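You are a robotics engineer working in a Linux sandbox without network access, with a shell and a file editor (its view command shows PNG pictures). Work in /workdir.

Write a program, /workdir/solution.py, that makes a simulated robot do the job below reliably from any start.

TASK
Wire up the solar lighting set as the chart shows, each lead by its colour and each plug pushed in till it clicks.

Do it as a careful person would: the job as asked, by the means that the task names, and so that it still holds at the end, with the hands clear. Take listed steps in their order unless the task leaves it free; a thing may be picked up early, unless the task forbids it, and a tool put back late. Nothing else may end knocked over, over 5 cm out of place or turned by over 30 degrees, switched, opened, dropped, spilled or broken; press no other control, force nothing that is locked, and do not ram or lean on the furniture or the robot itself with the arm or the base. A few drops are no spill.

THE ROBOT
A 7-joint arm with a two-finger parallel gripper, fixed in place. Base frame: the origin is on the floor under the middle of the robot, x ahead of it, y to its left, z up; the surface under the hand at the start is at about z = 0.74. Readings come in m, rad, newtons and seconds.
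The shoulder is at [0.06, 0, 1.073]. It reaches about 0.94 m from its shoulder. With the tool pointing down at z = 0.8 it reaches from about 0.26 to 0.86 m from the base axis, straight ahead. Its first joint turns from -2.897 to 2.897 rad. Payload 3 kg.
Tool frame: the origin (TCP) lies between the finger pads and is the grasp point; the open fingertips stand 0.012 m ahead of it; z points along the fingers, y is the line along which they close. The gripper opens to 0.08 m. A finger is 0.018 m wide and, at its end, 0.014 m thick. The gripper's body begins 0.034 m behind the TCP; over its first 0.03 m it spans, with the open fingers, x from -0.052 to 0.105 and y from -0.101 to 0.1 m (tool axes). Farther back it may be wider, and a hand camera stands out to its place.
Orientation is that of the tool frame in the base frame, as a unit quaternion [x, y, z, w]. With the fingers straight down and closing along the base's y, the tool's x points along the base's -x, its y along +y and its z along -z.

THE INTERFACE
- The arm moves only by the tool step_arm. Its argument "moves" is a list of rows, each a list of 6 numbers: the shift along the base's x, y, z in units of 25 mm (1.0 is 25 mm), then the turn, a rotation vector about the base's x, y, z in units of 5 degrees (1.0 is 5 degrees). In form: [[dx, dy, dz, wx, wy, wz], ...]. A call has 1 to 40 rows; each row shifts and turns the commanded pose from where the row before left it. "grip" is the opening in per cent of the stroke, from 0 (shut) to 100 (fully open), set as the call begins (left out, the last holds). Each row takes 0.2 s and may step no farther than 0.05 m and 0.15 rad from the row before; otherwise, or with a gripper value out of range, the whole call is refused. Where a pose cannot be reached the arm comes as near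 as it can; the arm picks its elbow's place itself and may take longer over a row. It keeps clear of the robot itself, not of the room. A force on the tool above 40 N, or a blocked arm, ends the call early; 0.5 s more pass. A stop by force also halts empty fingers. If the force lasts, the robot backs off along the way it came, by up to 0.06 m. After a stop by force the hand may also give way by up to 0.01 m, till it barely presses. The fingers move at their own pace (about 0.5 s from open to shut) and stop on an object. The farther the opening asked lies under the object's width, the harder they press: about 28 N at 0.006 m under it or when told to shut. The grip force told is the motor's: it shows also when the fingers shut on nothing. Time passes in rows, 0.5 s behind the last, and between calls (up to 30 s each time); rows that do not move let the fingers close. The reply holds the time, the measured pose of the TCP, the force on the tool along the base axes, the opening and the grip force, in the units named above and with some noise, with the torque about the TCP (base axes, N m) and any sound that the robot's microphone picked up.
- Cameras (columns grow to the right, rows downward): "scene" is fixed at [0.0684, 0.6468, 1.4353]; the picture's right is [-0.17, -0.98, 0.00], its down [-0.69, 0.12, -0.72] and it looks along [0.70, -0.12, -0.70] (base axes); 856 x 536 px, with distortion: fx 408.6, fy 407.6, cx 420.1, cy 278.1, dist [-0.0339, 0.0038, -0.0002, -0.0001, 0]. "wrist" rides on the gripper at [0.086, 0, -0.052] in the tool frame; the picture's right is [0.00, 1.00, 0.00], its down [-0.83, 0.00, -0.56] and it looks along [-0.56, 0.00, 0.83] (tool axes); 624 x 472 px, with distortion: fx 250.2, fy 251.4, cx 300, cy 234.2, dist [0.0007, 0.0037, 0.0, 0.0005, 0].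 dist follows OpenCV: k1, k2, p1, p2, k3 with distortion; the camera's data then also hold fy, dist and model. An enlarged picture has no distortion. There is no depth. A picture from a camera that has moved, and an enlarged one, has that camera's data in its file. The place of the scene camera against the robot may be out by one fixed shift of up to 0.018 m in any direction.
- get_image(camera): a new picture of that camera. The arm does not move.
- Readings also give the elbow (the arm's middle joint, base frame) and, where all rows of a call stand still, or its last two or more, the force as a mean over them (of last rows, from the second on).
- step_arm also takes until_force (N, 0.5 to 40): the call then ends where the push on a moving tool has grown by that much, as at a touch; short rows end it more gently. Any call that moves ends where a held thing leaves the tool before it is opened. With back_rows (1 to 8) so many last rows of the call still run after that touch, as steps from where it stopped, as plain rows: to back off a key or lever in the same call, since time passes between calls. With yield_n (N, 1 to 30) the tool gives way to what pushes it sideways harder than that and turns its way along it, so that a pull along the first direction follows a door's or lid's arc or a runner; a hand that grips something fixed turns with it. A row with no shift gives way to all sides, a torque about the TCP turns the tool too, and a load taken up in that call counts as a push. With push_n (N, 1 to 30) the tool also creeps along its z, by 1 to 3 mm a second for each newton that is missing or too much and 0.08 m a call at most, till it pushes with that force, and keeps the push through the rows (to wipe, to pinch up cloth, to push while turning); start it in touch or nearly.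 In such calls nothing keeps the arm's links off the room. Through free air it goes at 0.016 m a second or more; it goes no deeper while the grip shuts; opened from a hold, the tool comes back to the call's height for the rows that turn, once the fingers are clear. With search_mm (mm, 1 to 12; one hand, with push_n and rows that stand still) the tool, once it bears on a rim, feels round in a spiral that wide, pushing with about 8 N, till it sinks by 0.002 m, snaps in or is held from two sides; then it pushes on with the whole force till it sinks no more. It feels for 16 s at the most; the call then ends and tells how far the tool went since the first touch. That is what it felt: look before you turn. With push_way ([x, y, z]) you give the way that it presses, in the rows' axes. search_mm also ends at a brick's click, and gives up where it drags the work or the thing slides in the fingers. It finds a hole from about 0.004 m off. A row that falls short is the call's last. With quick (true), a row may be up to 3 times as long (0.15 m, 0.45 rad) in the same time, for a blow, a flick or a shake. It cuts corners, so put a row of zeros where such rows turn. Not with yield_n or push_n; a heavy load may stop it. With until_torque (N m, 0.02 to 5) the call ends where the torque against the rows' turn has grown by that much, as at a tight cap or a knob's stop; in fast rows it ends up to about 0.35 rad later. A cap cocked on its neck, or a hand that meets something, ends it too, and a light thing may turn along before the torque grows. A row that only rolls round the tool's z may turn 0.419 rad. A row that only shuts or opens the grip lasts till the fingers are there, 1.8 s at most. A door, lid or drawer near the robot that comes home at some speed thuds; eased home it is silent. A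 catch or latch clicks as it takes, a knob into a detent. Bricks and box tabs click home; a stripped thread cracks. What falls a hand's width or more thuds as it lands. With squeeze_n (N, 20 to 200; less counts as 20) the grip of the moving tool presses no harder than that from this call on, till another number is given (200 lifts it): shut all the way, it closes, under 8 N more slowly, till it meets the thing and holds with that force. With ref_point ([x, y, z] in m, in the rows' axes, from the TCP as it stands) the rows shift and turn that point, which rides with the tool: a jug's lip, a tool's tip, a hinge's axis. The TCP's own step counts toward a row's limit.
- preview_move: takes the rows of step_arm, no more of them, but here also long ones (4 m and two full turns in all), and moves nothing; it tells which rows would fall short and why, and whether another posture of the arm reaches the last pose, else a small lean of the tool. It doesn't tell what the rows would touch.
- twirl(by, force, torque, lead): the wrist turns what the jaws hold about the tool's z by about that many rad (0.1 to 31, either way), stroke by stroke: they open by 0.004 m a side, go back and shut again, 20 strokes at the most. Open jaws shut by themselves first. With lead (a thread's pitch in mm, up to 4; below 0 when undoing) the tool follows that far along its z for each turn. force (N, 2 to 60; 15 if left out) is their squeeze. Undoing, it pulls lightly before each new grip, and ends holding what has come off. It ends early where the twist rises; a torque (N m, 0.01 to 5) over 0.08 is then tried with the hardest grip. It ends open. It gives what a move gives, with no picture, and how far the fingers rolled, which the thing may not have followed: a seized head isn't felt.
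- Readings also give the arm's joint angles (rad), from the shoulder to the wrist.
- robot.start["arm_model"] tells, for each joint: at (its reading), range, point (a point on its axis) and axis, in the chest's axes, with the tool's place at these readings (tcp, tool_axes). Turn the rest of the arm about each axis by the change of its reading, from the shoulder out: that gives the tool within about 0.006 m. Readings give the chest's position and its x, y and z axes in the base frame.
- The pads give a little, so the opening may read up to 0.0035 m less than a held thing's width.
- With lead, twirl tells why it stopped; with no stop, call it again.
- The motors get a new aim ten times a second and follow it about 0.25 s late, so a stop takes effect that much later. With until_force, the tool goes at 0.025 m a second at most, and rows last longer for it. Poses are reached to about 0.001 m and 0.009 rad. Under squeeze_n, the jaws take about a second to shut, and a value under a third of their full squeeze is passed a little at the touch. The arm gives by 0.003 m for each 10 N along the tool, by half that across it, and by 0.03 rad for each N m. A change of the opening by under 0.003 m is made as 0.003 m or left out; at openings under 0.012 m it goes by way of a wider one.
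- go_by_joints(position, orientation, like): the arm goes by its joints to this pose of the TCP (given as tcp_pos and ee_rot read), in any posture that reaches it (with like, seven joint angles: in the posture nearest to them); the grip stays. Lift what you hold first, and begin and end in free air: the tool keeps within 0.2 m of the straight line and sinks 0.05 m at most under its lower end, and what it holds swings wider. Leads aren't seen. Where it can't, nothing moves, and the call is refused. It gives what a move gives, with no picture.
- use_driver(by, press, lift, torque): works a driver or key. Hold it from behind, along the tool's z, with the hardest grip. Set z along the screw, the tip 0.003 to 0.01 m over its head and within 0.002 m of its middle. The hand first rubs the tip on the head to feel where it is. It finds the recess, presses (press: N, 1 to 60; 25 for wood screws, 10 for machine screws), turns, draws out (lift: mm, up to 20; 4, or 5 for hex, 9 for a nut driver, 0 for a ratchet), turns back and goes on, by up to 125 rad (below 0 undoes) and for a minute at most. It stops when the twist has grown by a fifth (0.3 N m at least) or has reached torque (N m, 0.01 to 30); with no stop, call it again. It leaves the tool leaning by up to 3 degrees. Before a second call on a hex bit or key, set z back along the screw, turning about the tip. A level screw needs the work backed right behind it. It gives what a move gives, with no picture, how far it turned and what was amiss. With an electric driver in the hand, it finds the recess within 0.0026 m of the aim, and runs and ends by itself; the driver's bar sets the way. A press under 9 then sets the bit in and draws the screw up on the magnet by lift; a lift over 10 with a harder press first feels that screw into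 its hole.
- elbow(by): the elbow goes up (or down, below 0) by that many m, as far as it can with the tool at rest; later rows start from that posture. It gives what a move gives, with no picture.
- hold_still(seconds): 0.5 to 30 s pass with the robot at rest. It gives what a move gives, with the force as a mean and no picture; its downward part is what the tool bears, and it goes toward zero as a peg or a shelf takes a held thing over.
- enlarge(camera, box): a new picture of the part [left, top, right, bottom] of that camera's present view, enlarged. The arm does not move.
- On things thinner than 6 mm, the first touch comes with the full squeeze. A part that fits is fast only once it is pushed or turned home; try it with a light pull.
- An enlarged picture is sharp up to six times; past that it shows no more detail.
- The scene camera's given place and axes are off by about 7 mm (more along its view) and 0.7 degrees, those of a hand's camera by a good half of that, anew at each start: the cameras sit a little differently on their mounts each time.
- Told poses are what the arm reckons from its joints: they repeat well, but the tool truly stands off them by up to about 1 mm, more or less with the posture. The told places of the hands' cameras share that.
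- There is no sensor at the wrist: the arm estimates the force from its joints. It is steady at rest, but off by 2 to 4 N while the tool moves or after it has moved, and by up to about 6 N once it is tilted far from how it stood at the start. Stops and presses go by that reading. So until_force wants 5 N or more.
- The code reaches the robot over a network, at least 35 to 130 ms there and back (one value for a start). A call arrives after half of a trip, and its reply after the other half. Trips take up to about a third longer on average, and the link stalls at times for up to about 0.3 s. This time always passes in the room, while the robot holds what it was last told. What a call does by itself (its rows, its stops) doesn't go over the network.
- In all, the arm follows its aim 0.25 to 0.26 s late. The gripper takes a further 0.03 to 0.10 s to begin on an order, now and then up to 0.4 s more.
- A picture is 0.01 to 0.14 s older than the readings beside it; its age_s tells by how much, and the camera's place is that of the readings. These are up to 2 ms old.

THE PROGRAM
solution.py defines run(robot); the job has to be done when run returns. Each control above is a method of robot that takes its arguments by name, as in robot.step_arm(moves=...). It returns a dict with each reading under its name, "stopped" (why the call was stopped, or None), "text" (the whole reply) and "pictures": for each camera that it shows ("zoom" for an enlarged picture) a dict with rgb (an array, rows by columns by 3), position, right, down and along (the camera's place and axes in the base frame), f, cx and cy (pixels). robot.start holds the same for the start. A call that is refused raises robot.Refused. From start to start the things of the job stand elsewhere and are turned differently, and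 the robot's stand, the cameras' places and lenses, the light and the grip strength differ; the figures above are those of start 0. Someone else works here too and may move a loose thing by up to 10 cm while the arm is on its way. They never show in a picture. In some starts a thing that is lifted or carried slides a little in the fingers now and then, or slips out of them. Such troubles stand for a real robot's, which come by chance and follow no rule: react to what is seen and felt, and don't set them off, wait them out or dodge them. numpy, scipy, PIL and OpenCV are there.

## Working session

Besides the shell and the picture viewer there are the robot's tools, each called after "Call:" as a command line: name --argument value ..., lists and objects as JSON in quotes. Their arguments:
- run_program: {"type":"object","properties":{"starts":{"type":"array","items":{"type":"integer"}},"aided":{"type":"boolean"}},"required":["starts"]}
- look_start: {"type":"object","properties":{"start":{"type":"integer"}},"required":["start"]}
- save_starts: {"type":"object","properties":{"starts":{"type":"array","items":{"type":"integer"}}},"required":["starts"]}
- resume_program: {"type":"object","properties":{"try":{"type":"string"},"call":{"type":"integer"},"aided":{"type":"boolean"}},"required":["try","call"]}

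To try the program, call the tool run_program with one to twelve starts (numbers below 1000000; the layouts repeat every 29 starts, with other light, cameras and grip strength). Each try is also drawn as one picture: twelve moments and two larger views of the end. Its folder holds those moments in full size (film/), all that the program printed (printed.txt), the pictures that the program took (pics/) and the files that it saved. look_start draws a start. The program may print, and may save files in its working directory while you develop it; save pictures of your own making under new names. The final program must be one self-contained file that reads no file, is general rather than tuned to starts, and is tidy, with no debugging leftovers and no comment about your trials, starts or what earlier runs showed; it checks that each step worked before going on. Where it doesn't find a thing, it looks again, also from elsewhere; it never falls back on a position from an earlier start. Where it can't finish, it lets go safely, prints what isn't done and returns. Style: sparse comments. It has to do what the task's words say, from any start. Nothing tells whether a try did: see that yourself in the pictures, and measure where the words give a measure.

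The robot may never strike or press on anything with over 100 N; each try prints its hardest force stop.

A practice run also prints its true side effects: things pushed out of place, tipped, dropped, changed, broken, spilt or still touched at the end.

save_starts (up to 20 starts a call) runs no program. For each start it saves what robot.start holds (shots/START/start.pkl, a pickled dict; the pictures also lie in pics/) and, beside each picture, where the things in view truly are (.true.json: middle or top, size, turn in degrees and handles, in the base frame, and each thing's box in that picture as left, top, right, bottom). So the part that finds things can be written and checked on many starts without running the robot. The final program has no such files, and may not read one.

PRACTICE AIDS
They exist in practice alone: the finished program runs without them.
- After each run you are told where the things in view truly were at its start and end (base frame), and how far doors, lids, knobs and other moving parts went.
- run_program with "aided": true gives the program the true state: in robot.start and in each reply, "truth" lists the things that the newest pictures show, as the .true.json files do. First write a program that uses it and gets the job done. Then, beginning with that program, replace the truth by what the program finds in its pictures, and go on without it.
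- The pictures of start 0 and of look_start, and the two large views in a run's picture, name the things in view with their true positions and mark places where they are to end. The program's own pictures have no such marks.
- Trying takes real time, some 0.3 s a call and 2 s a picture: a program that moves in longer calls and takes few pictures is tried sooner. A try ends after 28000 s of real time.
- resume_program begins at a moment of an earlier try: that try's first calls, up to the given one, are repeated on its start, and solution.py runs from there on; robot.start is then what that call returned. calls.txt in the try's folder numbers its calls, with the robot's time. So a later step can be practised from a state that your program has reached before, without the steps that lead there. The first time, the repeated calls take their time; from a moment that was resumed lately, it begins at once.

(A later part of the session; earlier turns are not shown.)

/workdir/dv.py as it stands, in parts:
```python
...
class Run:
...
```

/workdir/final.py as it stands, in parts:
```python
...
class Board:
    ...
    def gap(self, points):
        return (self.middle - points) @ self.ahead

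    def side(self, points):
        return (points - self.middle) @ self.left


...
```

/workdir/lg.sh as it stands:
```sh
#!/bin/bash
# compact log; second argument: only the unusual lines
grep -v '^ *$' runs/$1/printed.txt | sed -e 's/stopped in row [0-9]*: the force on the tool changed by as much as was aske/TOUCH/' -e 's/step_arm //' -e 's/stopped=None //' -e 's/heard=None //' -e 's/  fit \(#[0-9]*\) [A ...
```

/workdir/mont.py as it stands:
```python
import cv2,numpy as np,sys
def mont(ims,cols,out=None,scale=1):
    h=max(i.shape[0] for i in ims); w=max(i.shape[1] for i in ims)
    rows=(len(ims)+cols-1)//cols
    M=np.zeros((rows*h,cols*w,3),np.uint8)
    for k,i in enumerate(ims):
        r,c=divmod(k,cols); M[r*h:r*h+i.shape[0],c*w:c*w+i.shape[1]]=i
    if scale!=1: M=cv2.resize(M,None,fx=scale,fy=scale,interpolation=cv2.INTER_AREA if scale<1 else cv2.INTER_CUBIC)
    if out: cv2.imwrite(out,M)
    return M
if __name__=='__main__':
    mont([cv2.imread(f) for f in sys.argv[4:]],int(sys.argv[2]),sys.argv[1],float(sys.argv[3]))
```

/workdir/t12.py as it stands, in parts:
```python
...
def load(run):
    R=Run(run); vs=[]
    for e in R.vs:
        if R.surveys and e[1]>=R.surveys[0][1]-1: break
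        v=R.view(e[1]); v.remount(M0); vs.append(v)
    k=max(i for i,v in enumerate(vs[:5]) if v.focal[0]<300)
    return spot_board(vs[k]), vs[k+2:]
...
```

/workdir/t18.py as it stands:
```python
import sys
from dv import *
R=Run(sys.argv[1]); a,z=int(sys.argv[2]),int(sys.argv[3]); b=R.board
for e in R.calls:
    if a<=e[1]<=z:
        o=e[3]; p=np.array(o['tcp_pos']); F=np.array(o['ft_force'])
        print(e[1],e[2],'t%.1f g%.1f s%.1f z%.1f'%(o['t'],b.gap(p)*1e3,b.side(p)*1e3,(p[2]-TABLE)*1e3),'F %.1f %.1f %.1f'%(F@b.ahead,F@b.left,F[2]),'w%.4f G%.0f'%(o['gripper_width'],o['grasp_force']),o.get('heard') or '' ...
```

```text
truly, at the start (base frame, m): yellow lead middle [0.481, -0.07, 0.744]; yellow plug middle [0.617, -0.063, 0.746], turned -95.0 degrees; yellow plug middle [0.545, -0.124, 0.746], turned -90.0 degrees; yellow lead middle [0.553, 0.297, 0.743]; yellow plug middle [0.664, 0.314, 0.746], turned -102.0 degrees; yellow plug middle [0.647, 0.236, 0.746], turned -102.0 degrees; red lead middle [0.546, 0.088, 0.743]; red plug middle [0.641, 0.147, 0.746], turned -79.0 degrees; red plug middle [0.656, 0.068, 0.746], turned -79.0 degrees; white lead middle [0.509, -0.266, 0.743]; white plug middle [0.621, -0.274, 0.746], turned -115.0 degrees; white plug middle [0.587, -0.346, 0.746], turned -115.0 degrees; white lead middle [0.529, -0.067, 0.743]; white plug middle [0.618, 0.004, 0.746], turned -73.0 degrees; white plug middle [0.641, -0.074, 0.746], turned -72.0 degrees
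truly, at the end (base frame, m): yellow lead middle [0.628, 0.092, 0.764]; yellow plug middle [0.726, 0.118, 0.78], turned -90.0 degrees; yellow plug middle [0.726, 0.04, 0.78], turned -90.0 degrees; yellow lead middle [0.623, 0.201, 0.759]; yellow plug middle [0.726, 0.245, 0.779], turned -90.0 degrees; yellow plug middle [0.726, 0.162, 0.78], turned -90.0 degrees; red lead middle [0.625, -0.082, 0.759]; red plug middle [0.726, -0.01, 0.779], turned -90.0 degrees; red plug middle [0.726, -0.16, 0.779], turned -90.0 degrees; white lead middle [0.623, -0.326, 0.76]; white plug middle [0.726, -0.292, 0.78], turned -90.0 degrees; white plug middle [0.726, -0.365, 0.78], turned -90.0 degrees; white lead middle [0.631, -0.157, 0.758]; white plug middle [0.726, -0.06, 0.78], turned -90.0 degrees; white plug middle [0.726, -0.248, 0.78], turned -90.0 degrees
                                                                                                                                                                                                                                                                                                                                                                                                                                                                                                                                                                                                                                                                                                                                                                                                                                                                                                                                                                                                                                                                                                                                                                                                                                                                                                                                                                                                                                                                                                                                                                                              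                                                                                                                                                                                                                                                                                                                                                                                                                                                                                                                                                                                                                                                                                                                                                                                                                                                                                                                                       
END seated [0, 1, 2, 3, 4, 5, 6, 7, 8, 9] calls 417 real 1179

start 79: the program ran to its end; ended at 533 s after 304 calls; force stops 0; side effects: none; picture: runs/031_start79/film.png
truly, at the start (base frame, m): yellow lead middle [0.468, -0.199, 0.744]; yellow plug middle [0.569, -0.176, 0.746], turned -96.0 degrees; yellow plug middle [0.577, -0.235, 0.746], turned -94.0 degrees; yellow lead middle [0.522, 0.138, 0.743]; yellow plug middle [0.618, 0.197, 0.746], turned -79.0 degrees; yellow plug middle [0.633, 0.118, 0.746], turned -79.0 degrees; red lead middle [0.455, 0.01, 0.743]; red plug middle [0.567, -0.002, 0.746], turned -117.0 degrees; red plug middle [0.531, -0.073, 0.746], turned -117.0 degrees; white lead middle [0.469, -0.414, 0.743]; white plug middle [0.573, -0.369, 0.746], turned -87.0 degrees; white plug middle [0.576, -0.449, 0.746], turned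 -87.0 degrees; white lead middle [0.503, -0.176, 0.743]; white plug middle [0.598, -0.116, 0.746], turned -82.0 degrees; white plug middle [0.613, -0.195, 0.746], turned -78.0 degrees
truly, at the end (base frame, m): yellow lead middle [0.641, -0.128, 0.785]; yellow plug middle [0.621, -0.026, 0.751], turned 14.0 degrees; yellow plug middle [0.6, -0.05, 0.751], turned 44.0 degrees; yellow lead middle [0.573, 0.101, 0.76]; yellow plug middle [0.676, 0.145, 0.78], turned -90.0 degrees; yellow plug middle [0.676, 0.062, 0.78], turned -90.0 degrees; red lead middle [0.576, -0.187, 0.759]; red plug middle [0.676, -0.11, 0.78], turned -90.0 degrees; red plug middle [0.676, -0.26, 0.78], turned -90.0 degrees; white lead middle [0.573, -0.431, 0.76]; white plug middle [0.676, -0.392, 0.78], turned -90.0 degrees; white plug middle [0.676, -0.465, 0.78], turned -90.0 degrees; white lead middle [0.58, -0.252, 0.759]; white plug middle [0.676, -0.16, 0.78], turned -90.0 degrees; white plug middle [0.676, -0.348, 0.78], turned -90.0 degrees
                                                                                                                                                                                                                                                                                                                                                                                                                                                                                                                                                                                                                                                                                                                                                                                                                                                                                                                                                                                                                                                                                                                                                                                                                                                                                                                                                                                                         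                                                                                                                                                                                                                                                                                                                                                                                                                                                                                                                                                                                                                                                                                                                                                                                                                                                                                                                                                                                                                                                                                                                                   
END seated [0, 1, 4, 5, 6, 7, 8, 9] calls 304 real 782

start 81: the program ran to its end; ended at 670 s after 385 calls; force stops 0; side effects: none; picture: runs/031_start81/film.png
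truly, at the start (base frame, m): yellow lead middle [0.561, -0.226, 0.743]; yellow plug middle [0.664, -0.18, 0.746], turned -87.0 degrees; yellow plug middle [0.669, -0.26, 0.746], turned -87.0 degrees; yellow lead middle [0.556, 0.222, 0.743]; yellow plug middle [0.654, 0.279, 0.746], turned -81.0 degrees; yellow plug middle [0.667, 0.2, 0.746], turned -81.0 degrees; red lead middle [0.534, 0.121, 0.743]; red plug middle [0.64, 0.161, 0.746], turned -90.0 degrees; red plug middle [0.639, 0.081, 0.746], turned -90.0 degrees; white lead middle [0.559, -0.341, 0.743]; white plug middle [0.671, -0.336, 0.746], turned -108.0 degrees; white plug middle [0.646, -0.411, 0.746], turned -108.0 degrees; white lead middle [0.575, -0.033, 0.743]; white plug middle [0.688, -0.033, 0.746], turned -110.0 degrees; white plug middle [0.66, -0.107, 0.746], turned -110.0 degrees
truly, at the end (base frame, m): yellow lead middle [0.626, 0.078, 0.759]; yellow plug middle [0.726, 0.118, 0.78], turned -90.0 degrees; yellow plug middle [0.726, 0.04, 0.78], turned -90.0 degrees; yellow lead middle [0.623, 0.201, 0.759]; yellow plug middle [0.726, 0.245, 0.78], turned -90.0 degrees; yellow plug middle [0.726, 0.162, 0.779], turned -90.0 degrees; red lead middle [0.625, -0.088, 0.759]; red plug middle [0.725, -0.01, 0.779], turned -90.0 degrees; red plug middle [0.726, -0.16, 0.78], turned -90.0 degrees; white lead middle [0.623, -0.326, 0.76]; white plug middle [0.726, -0.292, 0.78], turned -90.0 degrees; white plug middle [0.726, -0.365, 0.78], turned -90.0 degrees; white lead middle [0.631, -0.153, 0.758]; white plug middle [0.726, -0.06, 0.78], turned -90.0 degrees; white plug middle [0.726, -0.248, 0.78], turned -90.0 degrees
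                                                                                                                                                                                                                                                                                                                                                                                                                                                                                                                                                                                                                                                                                                                                                                                                                                                                                                                                                                                                                                                                                                                                                                                                                                                                                                                                                                                                                                                                                                                                                                                                                                                                                                                                                                                                                                                                                                                                                                                                                                                                                                                                                                                                                                                                                                                                                                                                                                                                                                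                                     
END seated [0, 1, 2, 3, 4, 5, 6, 7, 8, 9] calls 385 real 1020

start 82: the program ran to its end; ended at 674 s after 376 calls; force stops 0; side effects: none; picture: runs/031_start82/film.png
truly, at the start (base frame, m): yellow lead middle [0.463, -0.194, 0.743]; yellow plug middle [0.568, -0.154, 0.746], turned -90.0 degrees; yellow plug middle [0.568, -0.234, 0.746], turned -90.0 degrees; yellow lead middle [0.42, 0.197, 0.743]; yellow plug middle [0.526, 0.236, 0.746], turned -91.0 degrees; yellow plug middle [0.525, 0.156, 0.746], turned -91.0 degrees; red lead middle [0.525, 0.037, 0.743]; red plug middle [0.618, 0.101, 0.746], turned -76.0 degrees; red plug middle [0.636, 0.023, 0.746], turned -80.0 degrees; white lead middle [0.465, -0.315, 0.743]; white plug middle [0.575, -0.291, 0.746], turned -98.0 degrees; white plug middle [0.564, -0.37, 0.746], turned -98.0 degrees; white lead middle [0.532, 0.01, 0.744]; white plug middle [0.638, 0.06, 0.746], turned -80.0 degrees; white plug middle [0.635, -0.016, 0.746], turned -84.0 degrees
truly, at the end (base frame, m): yellow lead middle [0.572, 0.075, 0.76]; yellow plug middle [0.676, 0.118, 0.78], turned -90.0 degrees; yellow plug middle [0.676, 0.04, 0.78], turned -90.0 degrees; yellow lead middle [0.573, 0.204, 0.759]; yellow plug middle [0.676, 0.245, 0.78], turned -90.0 degrees; yellow plug middle [0.676, 0.162, 0.779], turned -90.0 degrees; red lead middle [0.577, -0.084, 0.759]; red plug middle [0.676, -0.01, 0.78], turned -90.0 degrees; red plug middle [0.676, -0.16, 0.78], turned -90.0 degrees; white lead middle [0.573, -0.326, 0.76]; white plug middle [0.676, -0.292, 0.78], turned -90.0 degrees; white plug middle [0.676, -0.365, 0.78], turned -90.0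 degrees; white lead middle [0.582, -0.15, 0.76]; white plug middle [0.676, -0.06, 0.78], turned -90.0 degrees; white plug middle [0.676, -0.248, 0.78], turned -90.0 degrees
                                                                                                                                                                                                                                                                                                                                                                                                                                                                                                                                                                                                                                                                                                                                                                                                                                                                                                                                                                                                                                                                                                                                                                                                                                                                                                                                                                                                                                                                                                                                                                                                                                                                                                                                                                                                                                                                                                                                                                                                                                                                                                                                                                                                                                                                                                                  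                                                                                                                                                                                                                    
END seated [0, 1, 2, 3, 4, 5, 6, 7, 8, 9] calls 376 real 975

start 63: the program ran to its end; ended at 610 s after 345 calls; force stops 0; side effects: none; picture: runs/031_start63/film.png
truly, at the start (base frame, m): yellow lead middle [0.476, 0.257, 0.743]; yellow plug middle [0.516, 0.363, 0.746], turned -41.0 degrees; yellow plug middle [0.574, 0.311, 0.747], turned -41.0 degrees; yellow lead middle [0.228, 0.535, 0.743]; yellow plug middle [0.303, 0.618, 0.746], turned -63.0 degrees; yellow plug middle [0.339, 0.547, 0.746], turned -63.0 degrees; red lead middle [0.42, 0.446, 0.743]; red plug middle [0.443, 0.556, 0.746], turned -32.0 degrees; red plug middle [0.51, 0.514, 0.746], turned -32.0 degrees; white lead middle [0.673, 0.187, 0.743]; white plug middle [0.741, 0.276, 0.746], turned -58.0 degrees; white plug middle [0.783, 0.208, 0.746], turned -58.0 degrees; white lead middle [0.604, 0.29, 0.743]; white plug middle [0.625, 0.401, 0.746], turned -32.0 degrees; white plug middle [0.693, 0.359, 0.746], turned -32.0 degrees
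truly, at the end (base frame, m): yellow lead middle [0.455, 0.495, 0.76]; yellow plug middle [0.5, 0.597, 0.78], turned -46.0 degrees; yellow plug middle [0.556, 0.541, 0.78], turned -45.0 degrees; yellow lead middle [0.365, 0.586, 0.76]; yellow plug middle [0.411, 0.686, 0.78], turned -45.0 degrees; yellow plug middle [0.469, 0.628, 0.78], turned -46.0 degrees; red lead middle [0.57, 0.386, 0.76]; red plug middle [0.591, 0.506, 0.78], turned -45.0 degrees; red plug middle [0.697, 0.4, 0.78], turned -45.0 degrees; white lead middle [0.741, 0.21, 0.76]; white plug middle [0.79, 0.307, 0.78], turned -45.0 degrees; white plug middle [0.842, 0.255, 0.78], turned -45.0 degrees; white lead middle [0.625, 0.336, 0.757]; white plug middle [0.626, 0.47, 0.779], turned -45.0 degrees; white plug middle [0.759, 0.338, 0.779], turned -45.0 degrees
                                                                                                                                                                                                                                                                                                                                                                                                                                                                                                                                                                                                                                                                                                                                                                                                                                                                                                                                                                                                                                                                                                                                                                                                                                                                                                                                                                                                                                                                                                                                                                                                               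                                                                                                                                                                                                                                                                                                                                                                                                                                                                                                                                                                                                                                                                                                                                                                                                                                                                                                                       
END seated [0, 1, 2, 3, 4, 5, 6, 7, 8, 9] calls 345 real 909
```

```bash
cd /workdir && for s in 72 73 74 76 77 78 81 82 63; do echo "== $s"; ./lg.sh 031_start$s q | grep -v -e ' found' -e '  grasp' -e 'cable.*True' -e END -e 'not clear' -e 'hindrance.*stretched' -e EMPTY -e PINNED | cut -c1-110; done; echo; ./lg.sh 031_start79 | tail -22 | cut -c1-140; python3 sv.py 031_start79 200 400
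```

```text
== 72
  SLIP #92 cable g161 s-190 z266 y90 w=0.0000
  SLIP #157 plug g74 s318 z75 y8 w=0.0000
  SLIP #269 plug g141 s-27 z74 y3 w=0.0000
== 73
  SLIP #47 plug g76 s-311 z75 y2 w=0.0000
  SLIP #91 plug g95 s-220 z75 y19 w=0.0000
  SLIP #137 cable g85 s-145 z266 y-90 w=0.0000
  hindrance #301 (row 2: joint 5, 6 at its end (1 is at the shoulder); short 
   #390 stopped=stopped in row 14: the force on the tool changed by as much as was ask F=[0.1, 1.0, -5.2] w=0.
== 74
   #26 F=[-1.2, 0.0, 0.3] w=0.0800 REACH
   #55 F=[-0.9, -0.5, 0.8] w=0.0796 REACH
  SLIP #69 plug g55 s-320 z75 y17 w=0.0000
  swing #75 1 False
   #127 F=[-1.3, 0.0, 3.3] w=0.0800 REACH
  SLIP #139 cable g144 s-310 z117 y-0 w=0.0000
  SLIP #254 plug g149 s78 z75 y3 w=0.0000
   #355 stopped=TOUCH F=[-4.0, -1.3, 4.3] w=0.0116 
   #360 stopped=stopped in row 15: the force on the tool changed by as much as was ask F=[-1.5, -0.7, 1.0] w=0
   #366 stopped=TOUCH F=[-3.0, 0.2, 0.4] w=0.0120 
   #370 stopped=stopped in row 15: the force on the tool changed by as much as was ask F=[-3.4, -1.1, -1.5] w=
   #373 stopped=TOUCH F=[-5.1, -0.3, 1.0] w=0.0120 
   #381 stopped=stopped in row 15: the force on the tool changed by as much as was ask F=[-2.6, -1.4, 0.5] w=0
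   #384 stopped=TOUCH F=[-2.6, -2.3, -1.5] w=0.0120 
   #401 stopped=stopped in row 15: the force on the tool changed by as much as was ask F=[-3.7, -0.6, 2.2] w=0
   #407 stopped=TOUCH F=[-3.1, 0.0, 1.4] w=0.0120 
   #413 stopped=stopped in row 15: the force on the tool changed by as much as was ask F=[-2.6, 1.1, 1.7] w=0.
   #416 stopped=TOUCH F=[-6.2, -0.2, 2.3] w=0.0120 
  insert #421 2 False w=0.0120 tilt 31.5
  PUT DOWN #422
== 76
   #26 F=[-0.8, -0.1, -1.7] w=0.0802 REACH
  SLIP #91 plug g98 s-239 z75 y3 w=0.0000
  SLIP #142 cable g177 s80 z264 y90 w=0.0000
  SLIP #260 plug g106 s175 z76 y24 w=0.0000
== 77
  SLIP #183 plug g79 s-112 z74 y-8 w=0.0000
  SLIP #293 plug g218 s-90 z74 y35 w=0.0000
   #335 F=[-1.4, 2.6, 0.1] w=0.0112 REACH
   #337 F=[-0.9, 3.2, -0.5] w=0.0112 REACH
   #339 F=[-0.9, 3.1, -0.4] w=0.0112 REACH
   #341 F=[-0.9, 3.5, 0.5] w=0.0112 REACH
   #343 F=[-0.6, 2.9, 0.0] w=0.0112 REACH
   #345 F=[-0.6, 2.9, 0.0] w=0.0112 REACH
   #349 F=[0.0, 3.4, 0.1] w=0.0112 REACH
   #351 F=[0.0, 3.4, 0.1] w=0.0112 REACH
   #352 F=[-0.2, 3.3, 0.6] w=0.0112 REACH
  insert #352 4 False w=0.0112 tilt 31.5
  PUT DOWN #353
== 78
  SLIP #142 plug g78 s1 z75 y10 w=0.0000
  SLIP #165 cable g101 s-9 z74 y0 w=0.0000
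  SLIP #189 plug g73 s-11 z75 y11 w=0.0000
  hindrance #329 (row 5: the arm would meet the robot's body; short by 0.022 
  hindrance #330 (row 7: the arm would meet the robot's body; short by 0.045 
  hindrance #331 (row 5: the arm would meet the robot's body; short by 0.022 
  hindrance #332 (row 7: the arm would meet the robot's body; short by 0.045 
  hindrance #333 (row 5: the arm would meet the robot's body; short by 0.022 
  hindrance #334 (row 7: the arm would meet the robot's body; short by 0.045 
  hindrance #335 (row 5: the arm would meet the robot's body; short by 0.022 
  hindrance #336 (row 7: the arm would meet the robot's body; short by 0.045 
  hindrance #337 (row 5: the arm would meet the robot's body; short by 0.022 
  hindrance #338 (row 7: the arm would meet the robot's body; short by 0.045 
  hindrance #339 (row 5: the arm would meet the robot's body; short by 0.022 
  hindrance #340 (row 7: the arm would meet the robot's body; short by 0.045 
  swing #342 -1 True
  hindrance #343 (row 10: the arm can't take that pose from this posture; sho
  hindrance #344 (row 12: the arm can't take that pose from this posture; sho
  hindrance #345 (row 10: the arm can't take that pose from this posture; sho
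  hindrance #346 (row 12: the arm can't take that pose from this posture; sho
  hindrance #347 (row 10: the arm can't take that pose from this posture; sho
  hindrance #348 (row 12: the arm can't take that pose from this posture; sho
  swing #350 0 True
== 81
   #109 heard=thud F=[-1.3, -2.1, -0.6] w=0.0285 
  SLIP #110 plug g75 s230 z75 y5 w=0.0000
   #174 F=[-0.5, -3.5, 0.2] w=0.0030 REACH
   #195 heard=thud F=[-0.6, -1.9, -0.4] w=0.0283 
  SLIP #196 plug g61 s22 z75 y-20 w=0.0000
  SLIP #287 cable g121 s-10 z80 y-0 w=0.0000
  hindrance #380 (row 2: joint 5, 6 at its end (1 is at the shoulder); short 
== 82
  SLIP #70 plug g94 s-328 z75 y-14 w=0.0000
  SLIP #116 plug g120 s206 z76 y-0 w=0.0000
  hindrance #145 (row 2: joint 5, 6 at its end (1 is at the shoulder); short 
  SLIP #234 cable g95 s-54 z114 y0 w=0.0000
== 63
  SLIP #157 plug g72 s-38 z75 y9 w=0.0000
  SLIP #270 plug g181 s-16 z20 y-29 w=0.0019

 fit #204 W[g58.0 s-44.2 z6.0 y17.6 p-0.6] q=1.00 err(fwd -0.0 lat 0.3 z -0.8 yaw -0.4) tilt 90
  grasp #211 g81 s-51 z16 y18 w=0.0118 
  insert #217 7 True w=0.0118 tilt 30.9
survey #223 t=372 seated=015789 n=10 
 fit #227 R[g145.6 s70.3 z5.9 y-26.6 p-0.8] q=1.00 err(fwd -0.9 lat -0.1 z 0.1 yaw 0.4) tilt 90
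  grasp #235 g167 s81 z16 y-27 w=0.0115 
  insert #241 6 True w=0.0115 tilt 31.2
survey #249 t=410 seated=0156789 n=10 
 fit #253 R[g109.1 s147.2 z6.7 y64.2 p0.2] q=0.99 err(fwd -0.7 lat -0.1 z -0.4 yaw 0.2) tilt 90
  grasp #260 g120 s126 z16 y64 w=0.0118 
  insert #264 4 True w=0.0118 tilt 31.3
survey #272 t=451 seated=01456789 n=10 
  found #277 ahead -0.7 left -1.2 up 0.0 yaw 0
  grasp #282 g357 s362 z13 y73 w=0.0035 
  SLIP #286 cable g55 s124 z275 y90 w=0.0000
  EMPTY at let_go #289 g362 s366 z24 y73
  cable #294 Y True g358 s363 z13 y73 -> g288 s125 z17 y90 top 271
survey #300 t=526 seated=01456789 n=10 
survey #302 t=526 seated=01456789 n=10 
survey #304 t=526 seated=01456789 n=10 
Not done, as no remaining plug could be found and taken: the yellow lead from socket 3 to socket 4 is not fully plugged in.
END seated [0, 1, 4, 5, 6, 7, 8, 9] calls 304 real 782
7
```

View /workdir/tmp/b.png

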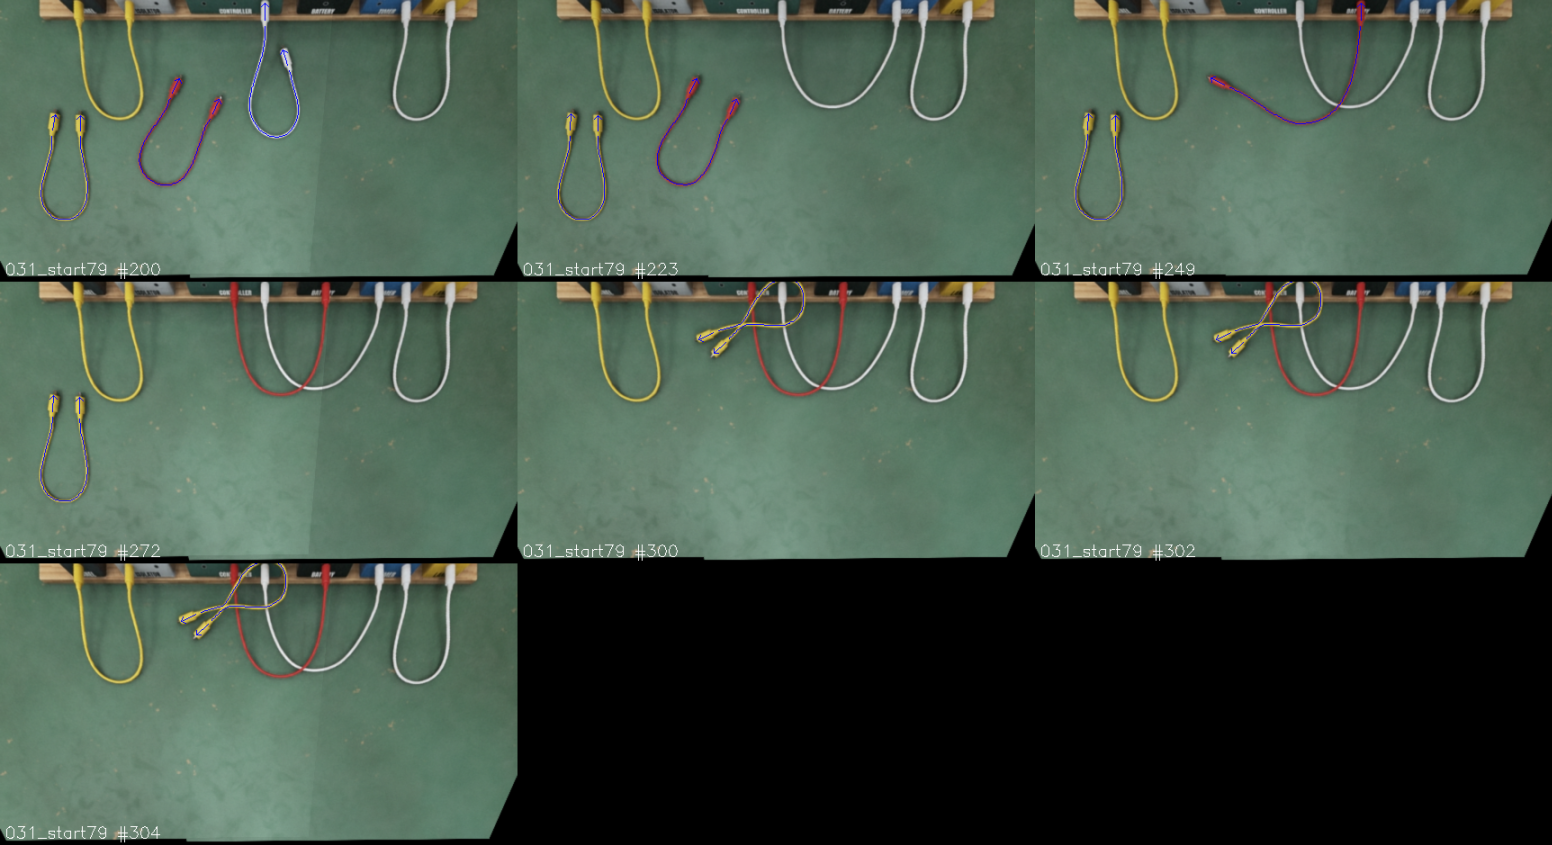

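```bash
cd /workdir && python3 - <<'E'
from dv import *
for n,a,b in (('77',330,338),('81',172,176)):
    R=Run('031_start'+n)
    for e in R.calls:
        if a<=e[1]<=b:
            o=e[3]; p=np.array(o['tcp_pos']); print(n,e[1],'g%.1f s%.1f z%.1f'%(R.board.gap(p)*1e3,R.board.side(p)*1e3,p[2]*1e3-740),o['joint angles'],[l[45:150] for l in o['text'].split('\n') if 'reach' in l])
E
./lg.sh 031_start74 | grep -A3 -e 'fit #3[345]' | head -8; python3 t18.py 031_start74 346 376; ./lg.sh 031_start74 | tail -8; grep -c -e 'q=0.[0-4]' -e 'found.*NONE' runs/0{26,28,30,31}_*/printed.txt | grep -v ':0'
```

```text
77 330 g304.1 s-10.2 z21.8 [2.442, -1.169, -2.059, 2.328, -0.899, 0.789, -1.517] []
77 331 g304.0 s-9.6 z16.0 [2.452, -1.176, -2.073, 2.321, -0.908, 0.78, -1.517] []
77 332 g304.0 s-9.8 z16.2 [2.45, -1.175, -2.073, 2.325, -0.909, 0.775, -1.508] []
77 333 g45.4 s41.7 z49.6 [2.857, -1.667, -1.796, 1.805, -2.162, 1.004, 0.937] []
77 334 g39.7 s41.2 z49.7 [2.859, -1.721, -1.761, 1.787, -2.189, 1.038, 0.901] []
77 335 g39.7 s41.2 z49.7 [2.859, -1.721, -1.761, 1.787, -2.189, 1.038, 0.901] ['n: row 1 (row 1: joint 1, 2 at its end (1 is at the shoulder); short by 0.004 m and 0.0 rad)']
77 336 g38.9 s40.7 z49.8 [2.859, -1.721, -1.761, 1.784, -2.183, 1.031, 0.888] []
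77 337 g37.9 s38.8 z50.6 [2.857, -1.721, -1.759, 1.78, -2.18, 1.031, 0.883] ['n: row 4 (row 4: joint 1, 2 at its end (1 is at the shoulder); short by 0.003 m and 0.0 rad)']
77 338 g37.9 s38.8 z50.6 [2.857, -1.721, -1.759, 1.78, -2.18, 1.031, 0.883] []
81 172 g51.1 s-168.2 z262.0 [2.166, -0.546, -2.37, 1.658, -0.417, 1.11, 1.417] []
81 173 g240.8 s126.0 z114.0 [2.368, -0.353, -2.236, 2.381, -0.326, 0.843, 1.972] []
81 174 g292.6 s124.4 z20.0 [2.854, -0.387, -2.779, 2.62, -0.449, 0.284, 2.066] ['n: row 25 (row 25: joint 1, 7 at its end (1 is at the shoulder); short by 0.003 m and 0.105 rad)']
81 175 g292.6 s124.4 z20.0 [2.854, -0.387, -2.779, 2.62, -0.449, 0.284, 2.066] []
81 176 g293.0 s124.2 z32.6 [2.775, -0.353, -2.698, 2.632, -0.449, 0.319, 2.066] []
 fit #336 Y[g156.1 s213.3 z5.6 y48.8 p0.6] q=0.71 err(fwd 3.5 lat -0.7 z -1.6 yaw 0.7) tilt 90
  PINNED #336 Y[g157.4 s217.1 z6.5 y52.1 p0.0]
  grasp #344 g172 s195 z16 y49 w=0.0120 
   #355 stopped=TOUCH F=[-4.0, -1.3, 4.3] w=0.0116 
346 step_arm t603.0 g39.3 s166.6 z49.3 F -2.4 -1.7 -0.3 w0.0120 G31  
347 step_arm t603.8 g37.3 s167.4 z50.1 F -2.4 -1.1 0.9 w0.0120 G30  
348 step_arm t604.7 g38.7 s166.8 z50.1 F -1.4 0.5 0.5 w0.0120 G30  
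349 step_arm t608.4 g21.3 s166.6 z50.6 F -15.8 0.8 1.4 w0.0120 G30  
350 step_arm t609.2 g21.5 s166.6 z50.5 F -4.1 -0.1 -0.6 w0.0120 G30  
351 step_arm t610.8 g28.5 s167.1 z52.1 F -2.5 -0.2 0.8 w0.0120 G30  
352 step_arm t613.0 g21.8 s166.6 z51.7 F -15.1 0.5 3.9 w0.0116 G30  
353 step_arm t613.8 g22.2 s166.7 z51.8 F -0.8 1.1 2.6 w0.0116 G30  
354 step_arm t615.4 g29.0 s167.3 z48.0 F -1.3 0.2 1.2 w0.0116 G30  
355 step_arm t617.8 g26.4 s166.3 z48.6 F -4.0 -1.3 4.3 w0.0116 G30  stopped in row 8: the force on the tool 
356 step_arm t618.6 g26.5 s166.3 z48.4 F -2.0 -0.7 1.9 w0.0116 G30  
357 step_arm t620.0 g37.6 s167.2 z49.4 F -2.1 -0.4 0.8 w0.0116 G30  
358 step_arm t620.8 g37.8 s167.2 z46.2 F -1.5 0.2 1.1 w0.0116 G30  
359 step_arm t621.6 g38.5 s166.9 z47.5 F -1.4 0.6 2.4 w0.0116 G30  
360 step_arm t625.2 g26.5 s166.8 z47.4 F -1.5 -0.7 1.0 w0.0120 G30  stopped in row 15: the force on the tool
361 step_arm t626.0 g26.5 s166.7 z47.3 F -1.5 -1.1 0.7 w0.0120 G30  
362 step_arm t627.4 g28.0 s167.5 z50.4 F -1.2 -0.7 0.0 w0.0120 G30  
363 step_arm t629.6 g21.0 s166.8 z50.2 F -16.5 -1.0 1.8 w0.0120 G30  
364 step_arm t630.4 g21.0 s166.8 z50.0 F -3.1 -0.8 0.3 w0.0120 G30  
365 step_arm t632.4 g28.8 s167.1 z45.9 F -3.2 -1.9 0.3 w0.0120 G30  
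366 step_arm t634.6 g26.3 s167.5 z46.2 F -3.0 0.2 0.4 w0.0120 G30  stopped in row 8: the force on the tool 
367 step_arm t635.5 g26.4 s167.5 z46.1 F -3.1 0.3 -0.2 w0.0120 G30  
368 step_arm t636.9 g38.2 s167.0 z46.9 F -1.3 -1.2 0.7 w0.0120 G31  
369 step_arm t637.9 g38.2 s166.8 z53.1 F -1.3 -1.9 0.3 w0.0120 G30  
370 step_arm t641.4 g26.4 s166.5 z52.2 F -3.4 -1.1 -1.5 w0.0120 G30  stopped in row 15: the force on the tool
371 step_arm t642.2 g26.4 s166.5 z52.4 F -3.2 -1.2 -1.4 w0.0120 G30  
372 step_arm t643.2 g27.6 s167.3 z53.7 F -0.4 -0.4 -1.1 w0.0120 G30  
373 step_arm t645.3 g26.3 s167.4 z53.8 F -5.1 -0.3 1.0 w0.0120 G30  stopped in row 8: the force on the tool 
374 step_arm t646.2 g26.3 s167.4 z53.7 F -5.0 -0.1 0.7 w0.0120 G30  
375 step_arm t647.4 g28.2 s166.9 z49.9 F -1.6 -2.1 1.5 w0.0120 G30  
376 step_arm t649.6 g21.1 s166.8 z49.3 F -13.6 2.0 1.7 w0.0120 G30  
  PUT DOWN #422
survey #430 t=731 seated=013456789 n=10 
 fit #434 Y[g70.9 s176.1 z5.6 y8.9 p-0.5] q=1.00 err(fwd -1.2 lat -0.7 z -0.2 yaw -0.2) tilt 90
  grasp #441 g95 s172 z16 y9 w=0.0118 
  insert #445 2 True w=0.0118 tilt 31.3
survey #451 t=764 seated=0123456789 n=10 
All five leads are wired as the chart shows.
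END seated [0, 1, 2, 3, 4, 5, 6, 7, 8, 9] calls 451 real 1099
```

```bash
cd /workdir && python3 - <<'E'
import pickle,glob,numpy as np
n=0
for d in sorted(glob.glob('runs/0[23]*')):
    try: L=pickle.load(open(d+'/log.pkl','rb'))
    except Exception: continue
    last={}; low=False; n+=1; prev=None
    for e in L:
        if e[0]=='call' and e[3]['tcp_pos'][2]<0.83: prev=None
        if e[0]=='view' and e[3]:
            t=e[3]; t=t['things'] if isinstance(t,dict) else t
            ps=[(x['name'],np.array(x['centre'])) for x in t if 'plug' in x['name'] or 'chart' in x['name']]
            if prev is None: prev=[]
            for nm,c in ps:
                same=[q for m,q in prev if m==nm]
                full={'yellow plug':4,'white plug':4,'red plug':2}.get(nm,1)
                if not same or min(np.linalg.norm(q-c) for q in same)>0.008:
                    if len(same)>=full: print(d,e[1],nm,c,min(np.linalg.norm(q-c) for q in same).round(3))
                    prev.append((nm,c))
print(n)
E
```

```text
runs/022_start31 251 white plug [0.374 0.354 0.96 ] 0.024
runs/022_start31 251 white plug [0.42  0.397 0.958] 0.022
runs/022_start31 265 white plug [0.455 0.303 0.972] 0.015
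runs/022_start31 268 white plug [0.346 0.411 0.971] 0.153
runs/022_start31 268 white plug [0.389 0.435 0.946] 0.055
runs/022_start31 272 white plug [0.547 0.21  0.97 ] 0.116
runs/022_start31 272 white plug [0.573 0.249 0.946] 0.053
runs/022_start31 276 white plug [0.38  0.286 0.975] 0.077
runs/022_start31 276 white plug [0.41  0.318 0.949] 0.051
runs/022_start31 277 white plug [0.397 0.281 0.971] 0.018
runs/022_start31 277 white plug [0.424 0.313 0.946] 0.015
runs/022_start31 279 white plug [0.576 0.214 0.762] 0.187
runs/022_start31 279 white plug [0.593 0.247 0.757] 0.037
runs/022_start31 281 white plug [0.517 0.195 0.755] 0.062
runs/022_start31 281 white plug [0.549 0.18  0.754] 0.035
runs/022_start31 284 white plug [0.503 0.241 0.747] 0.049
runs/022_start31 284 white plug [0.533 0.202 0.747] 0.019
83
```

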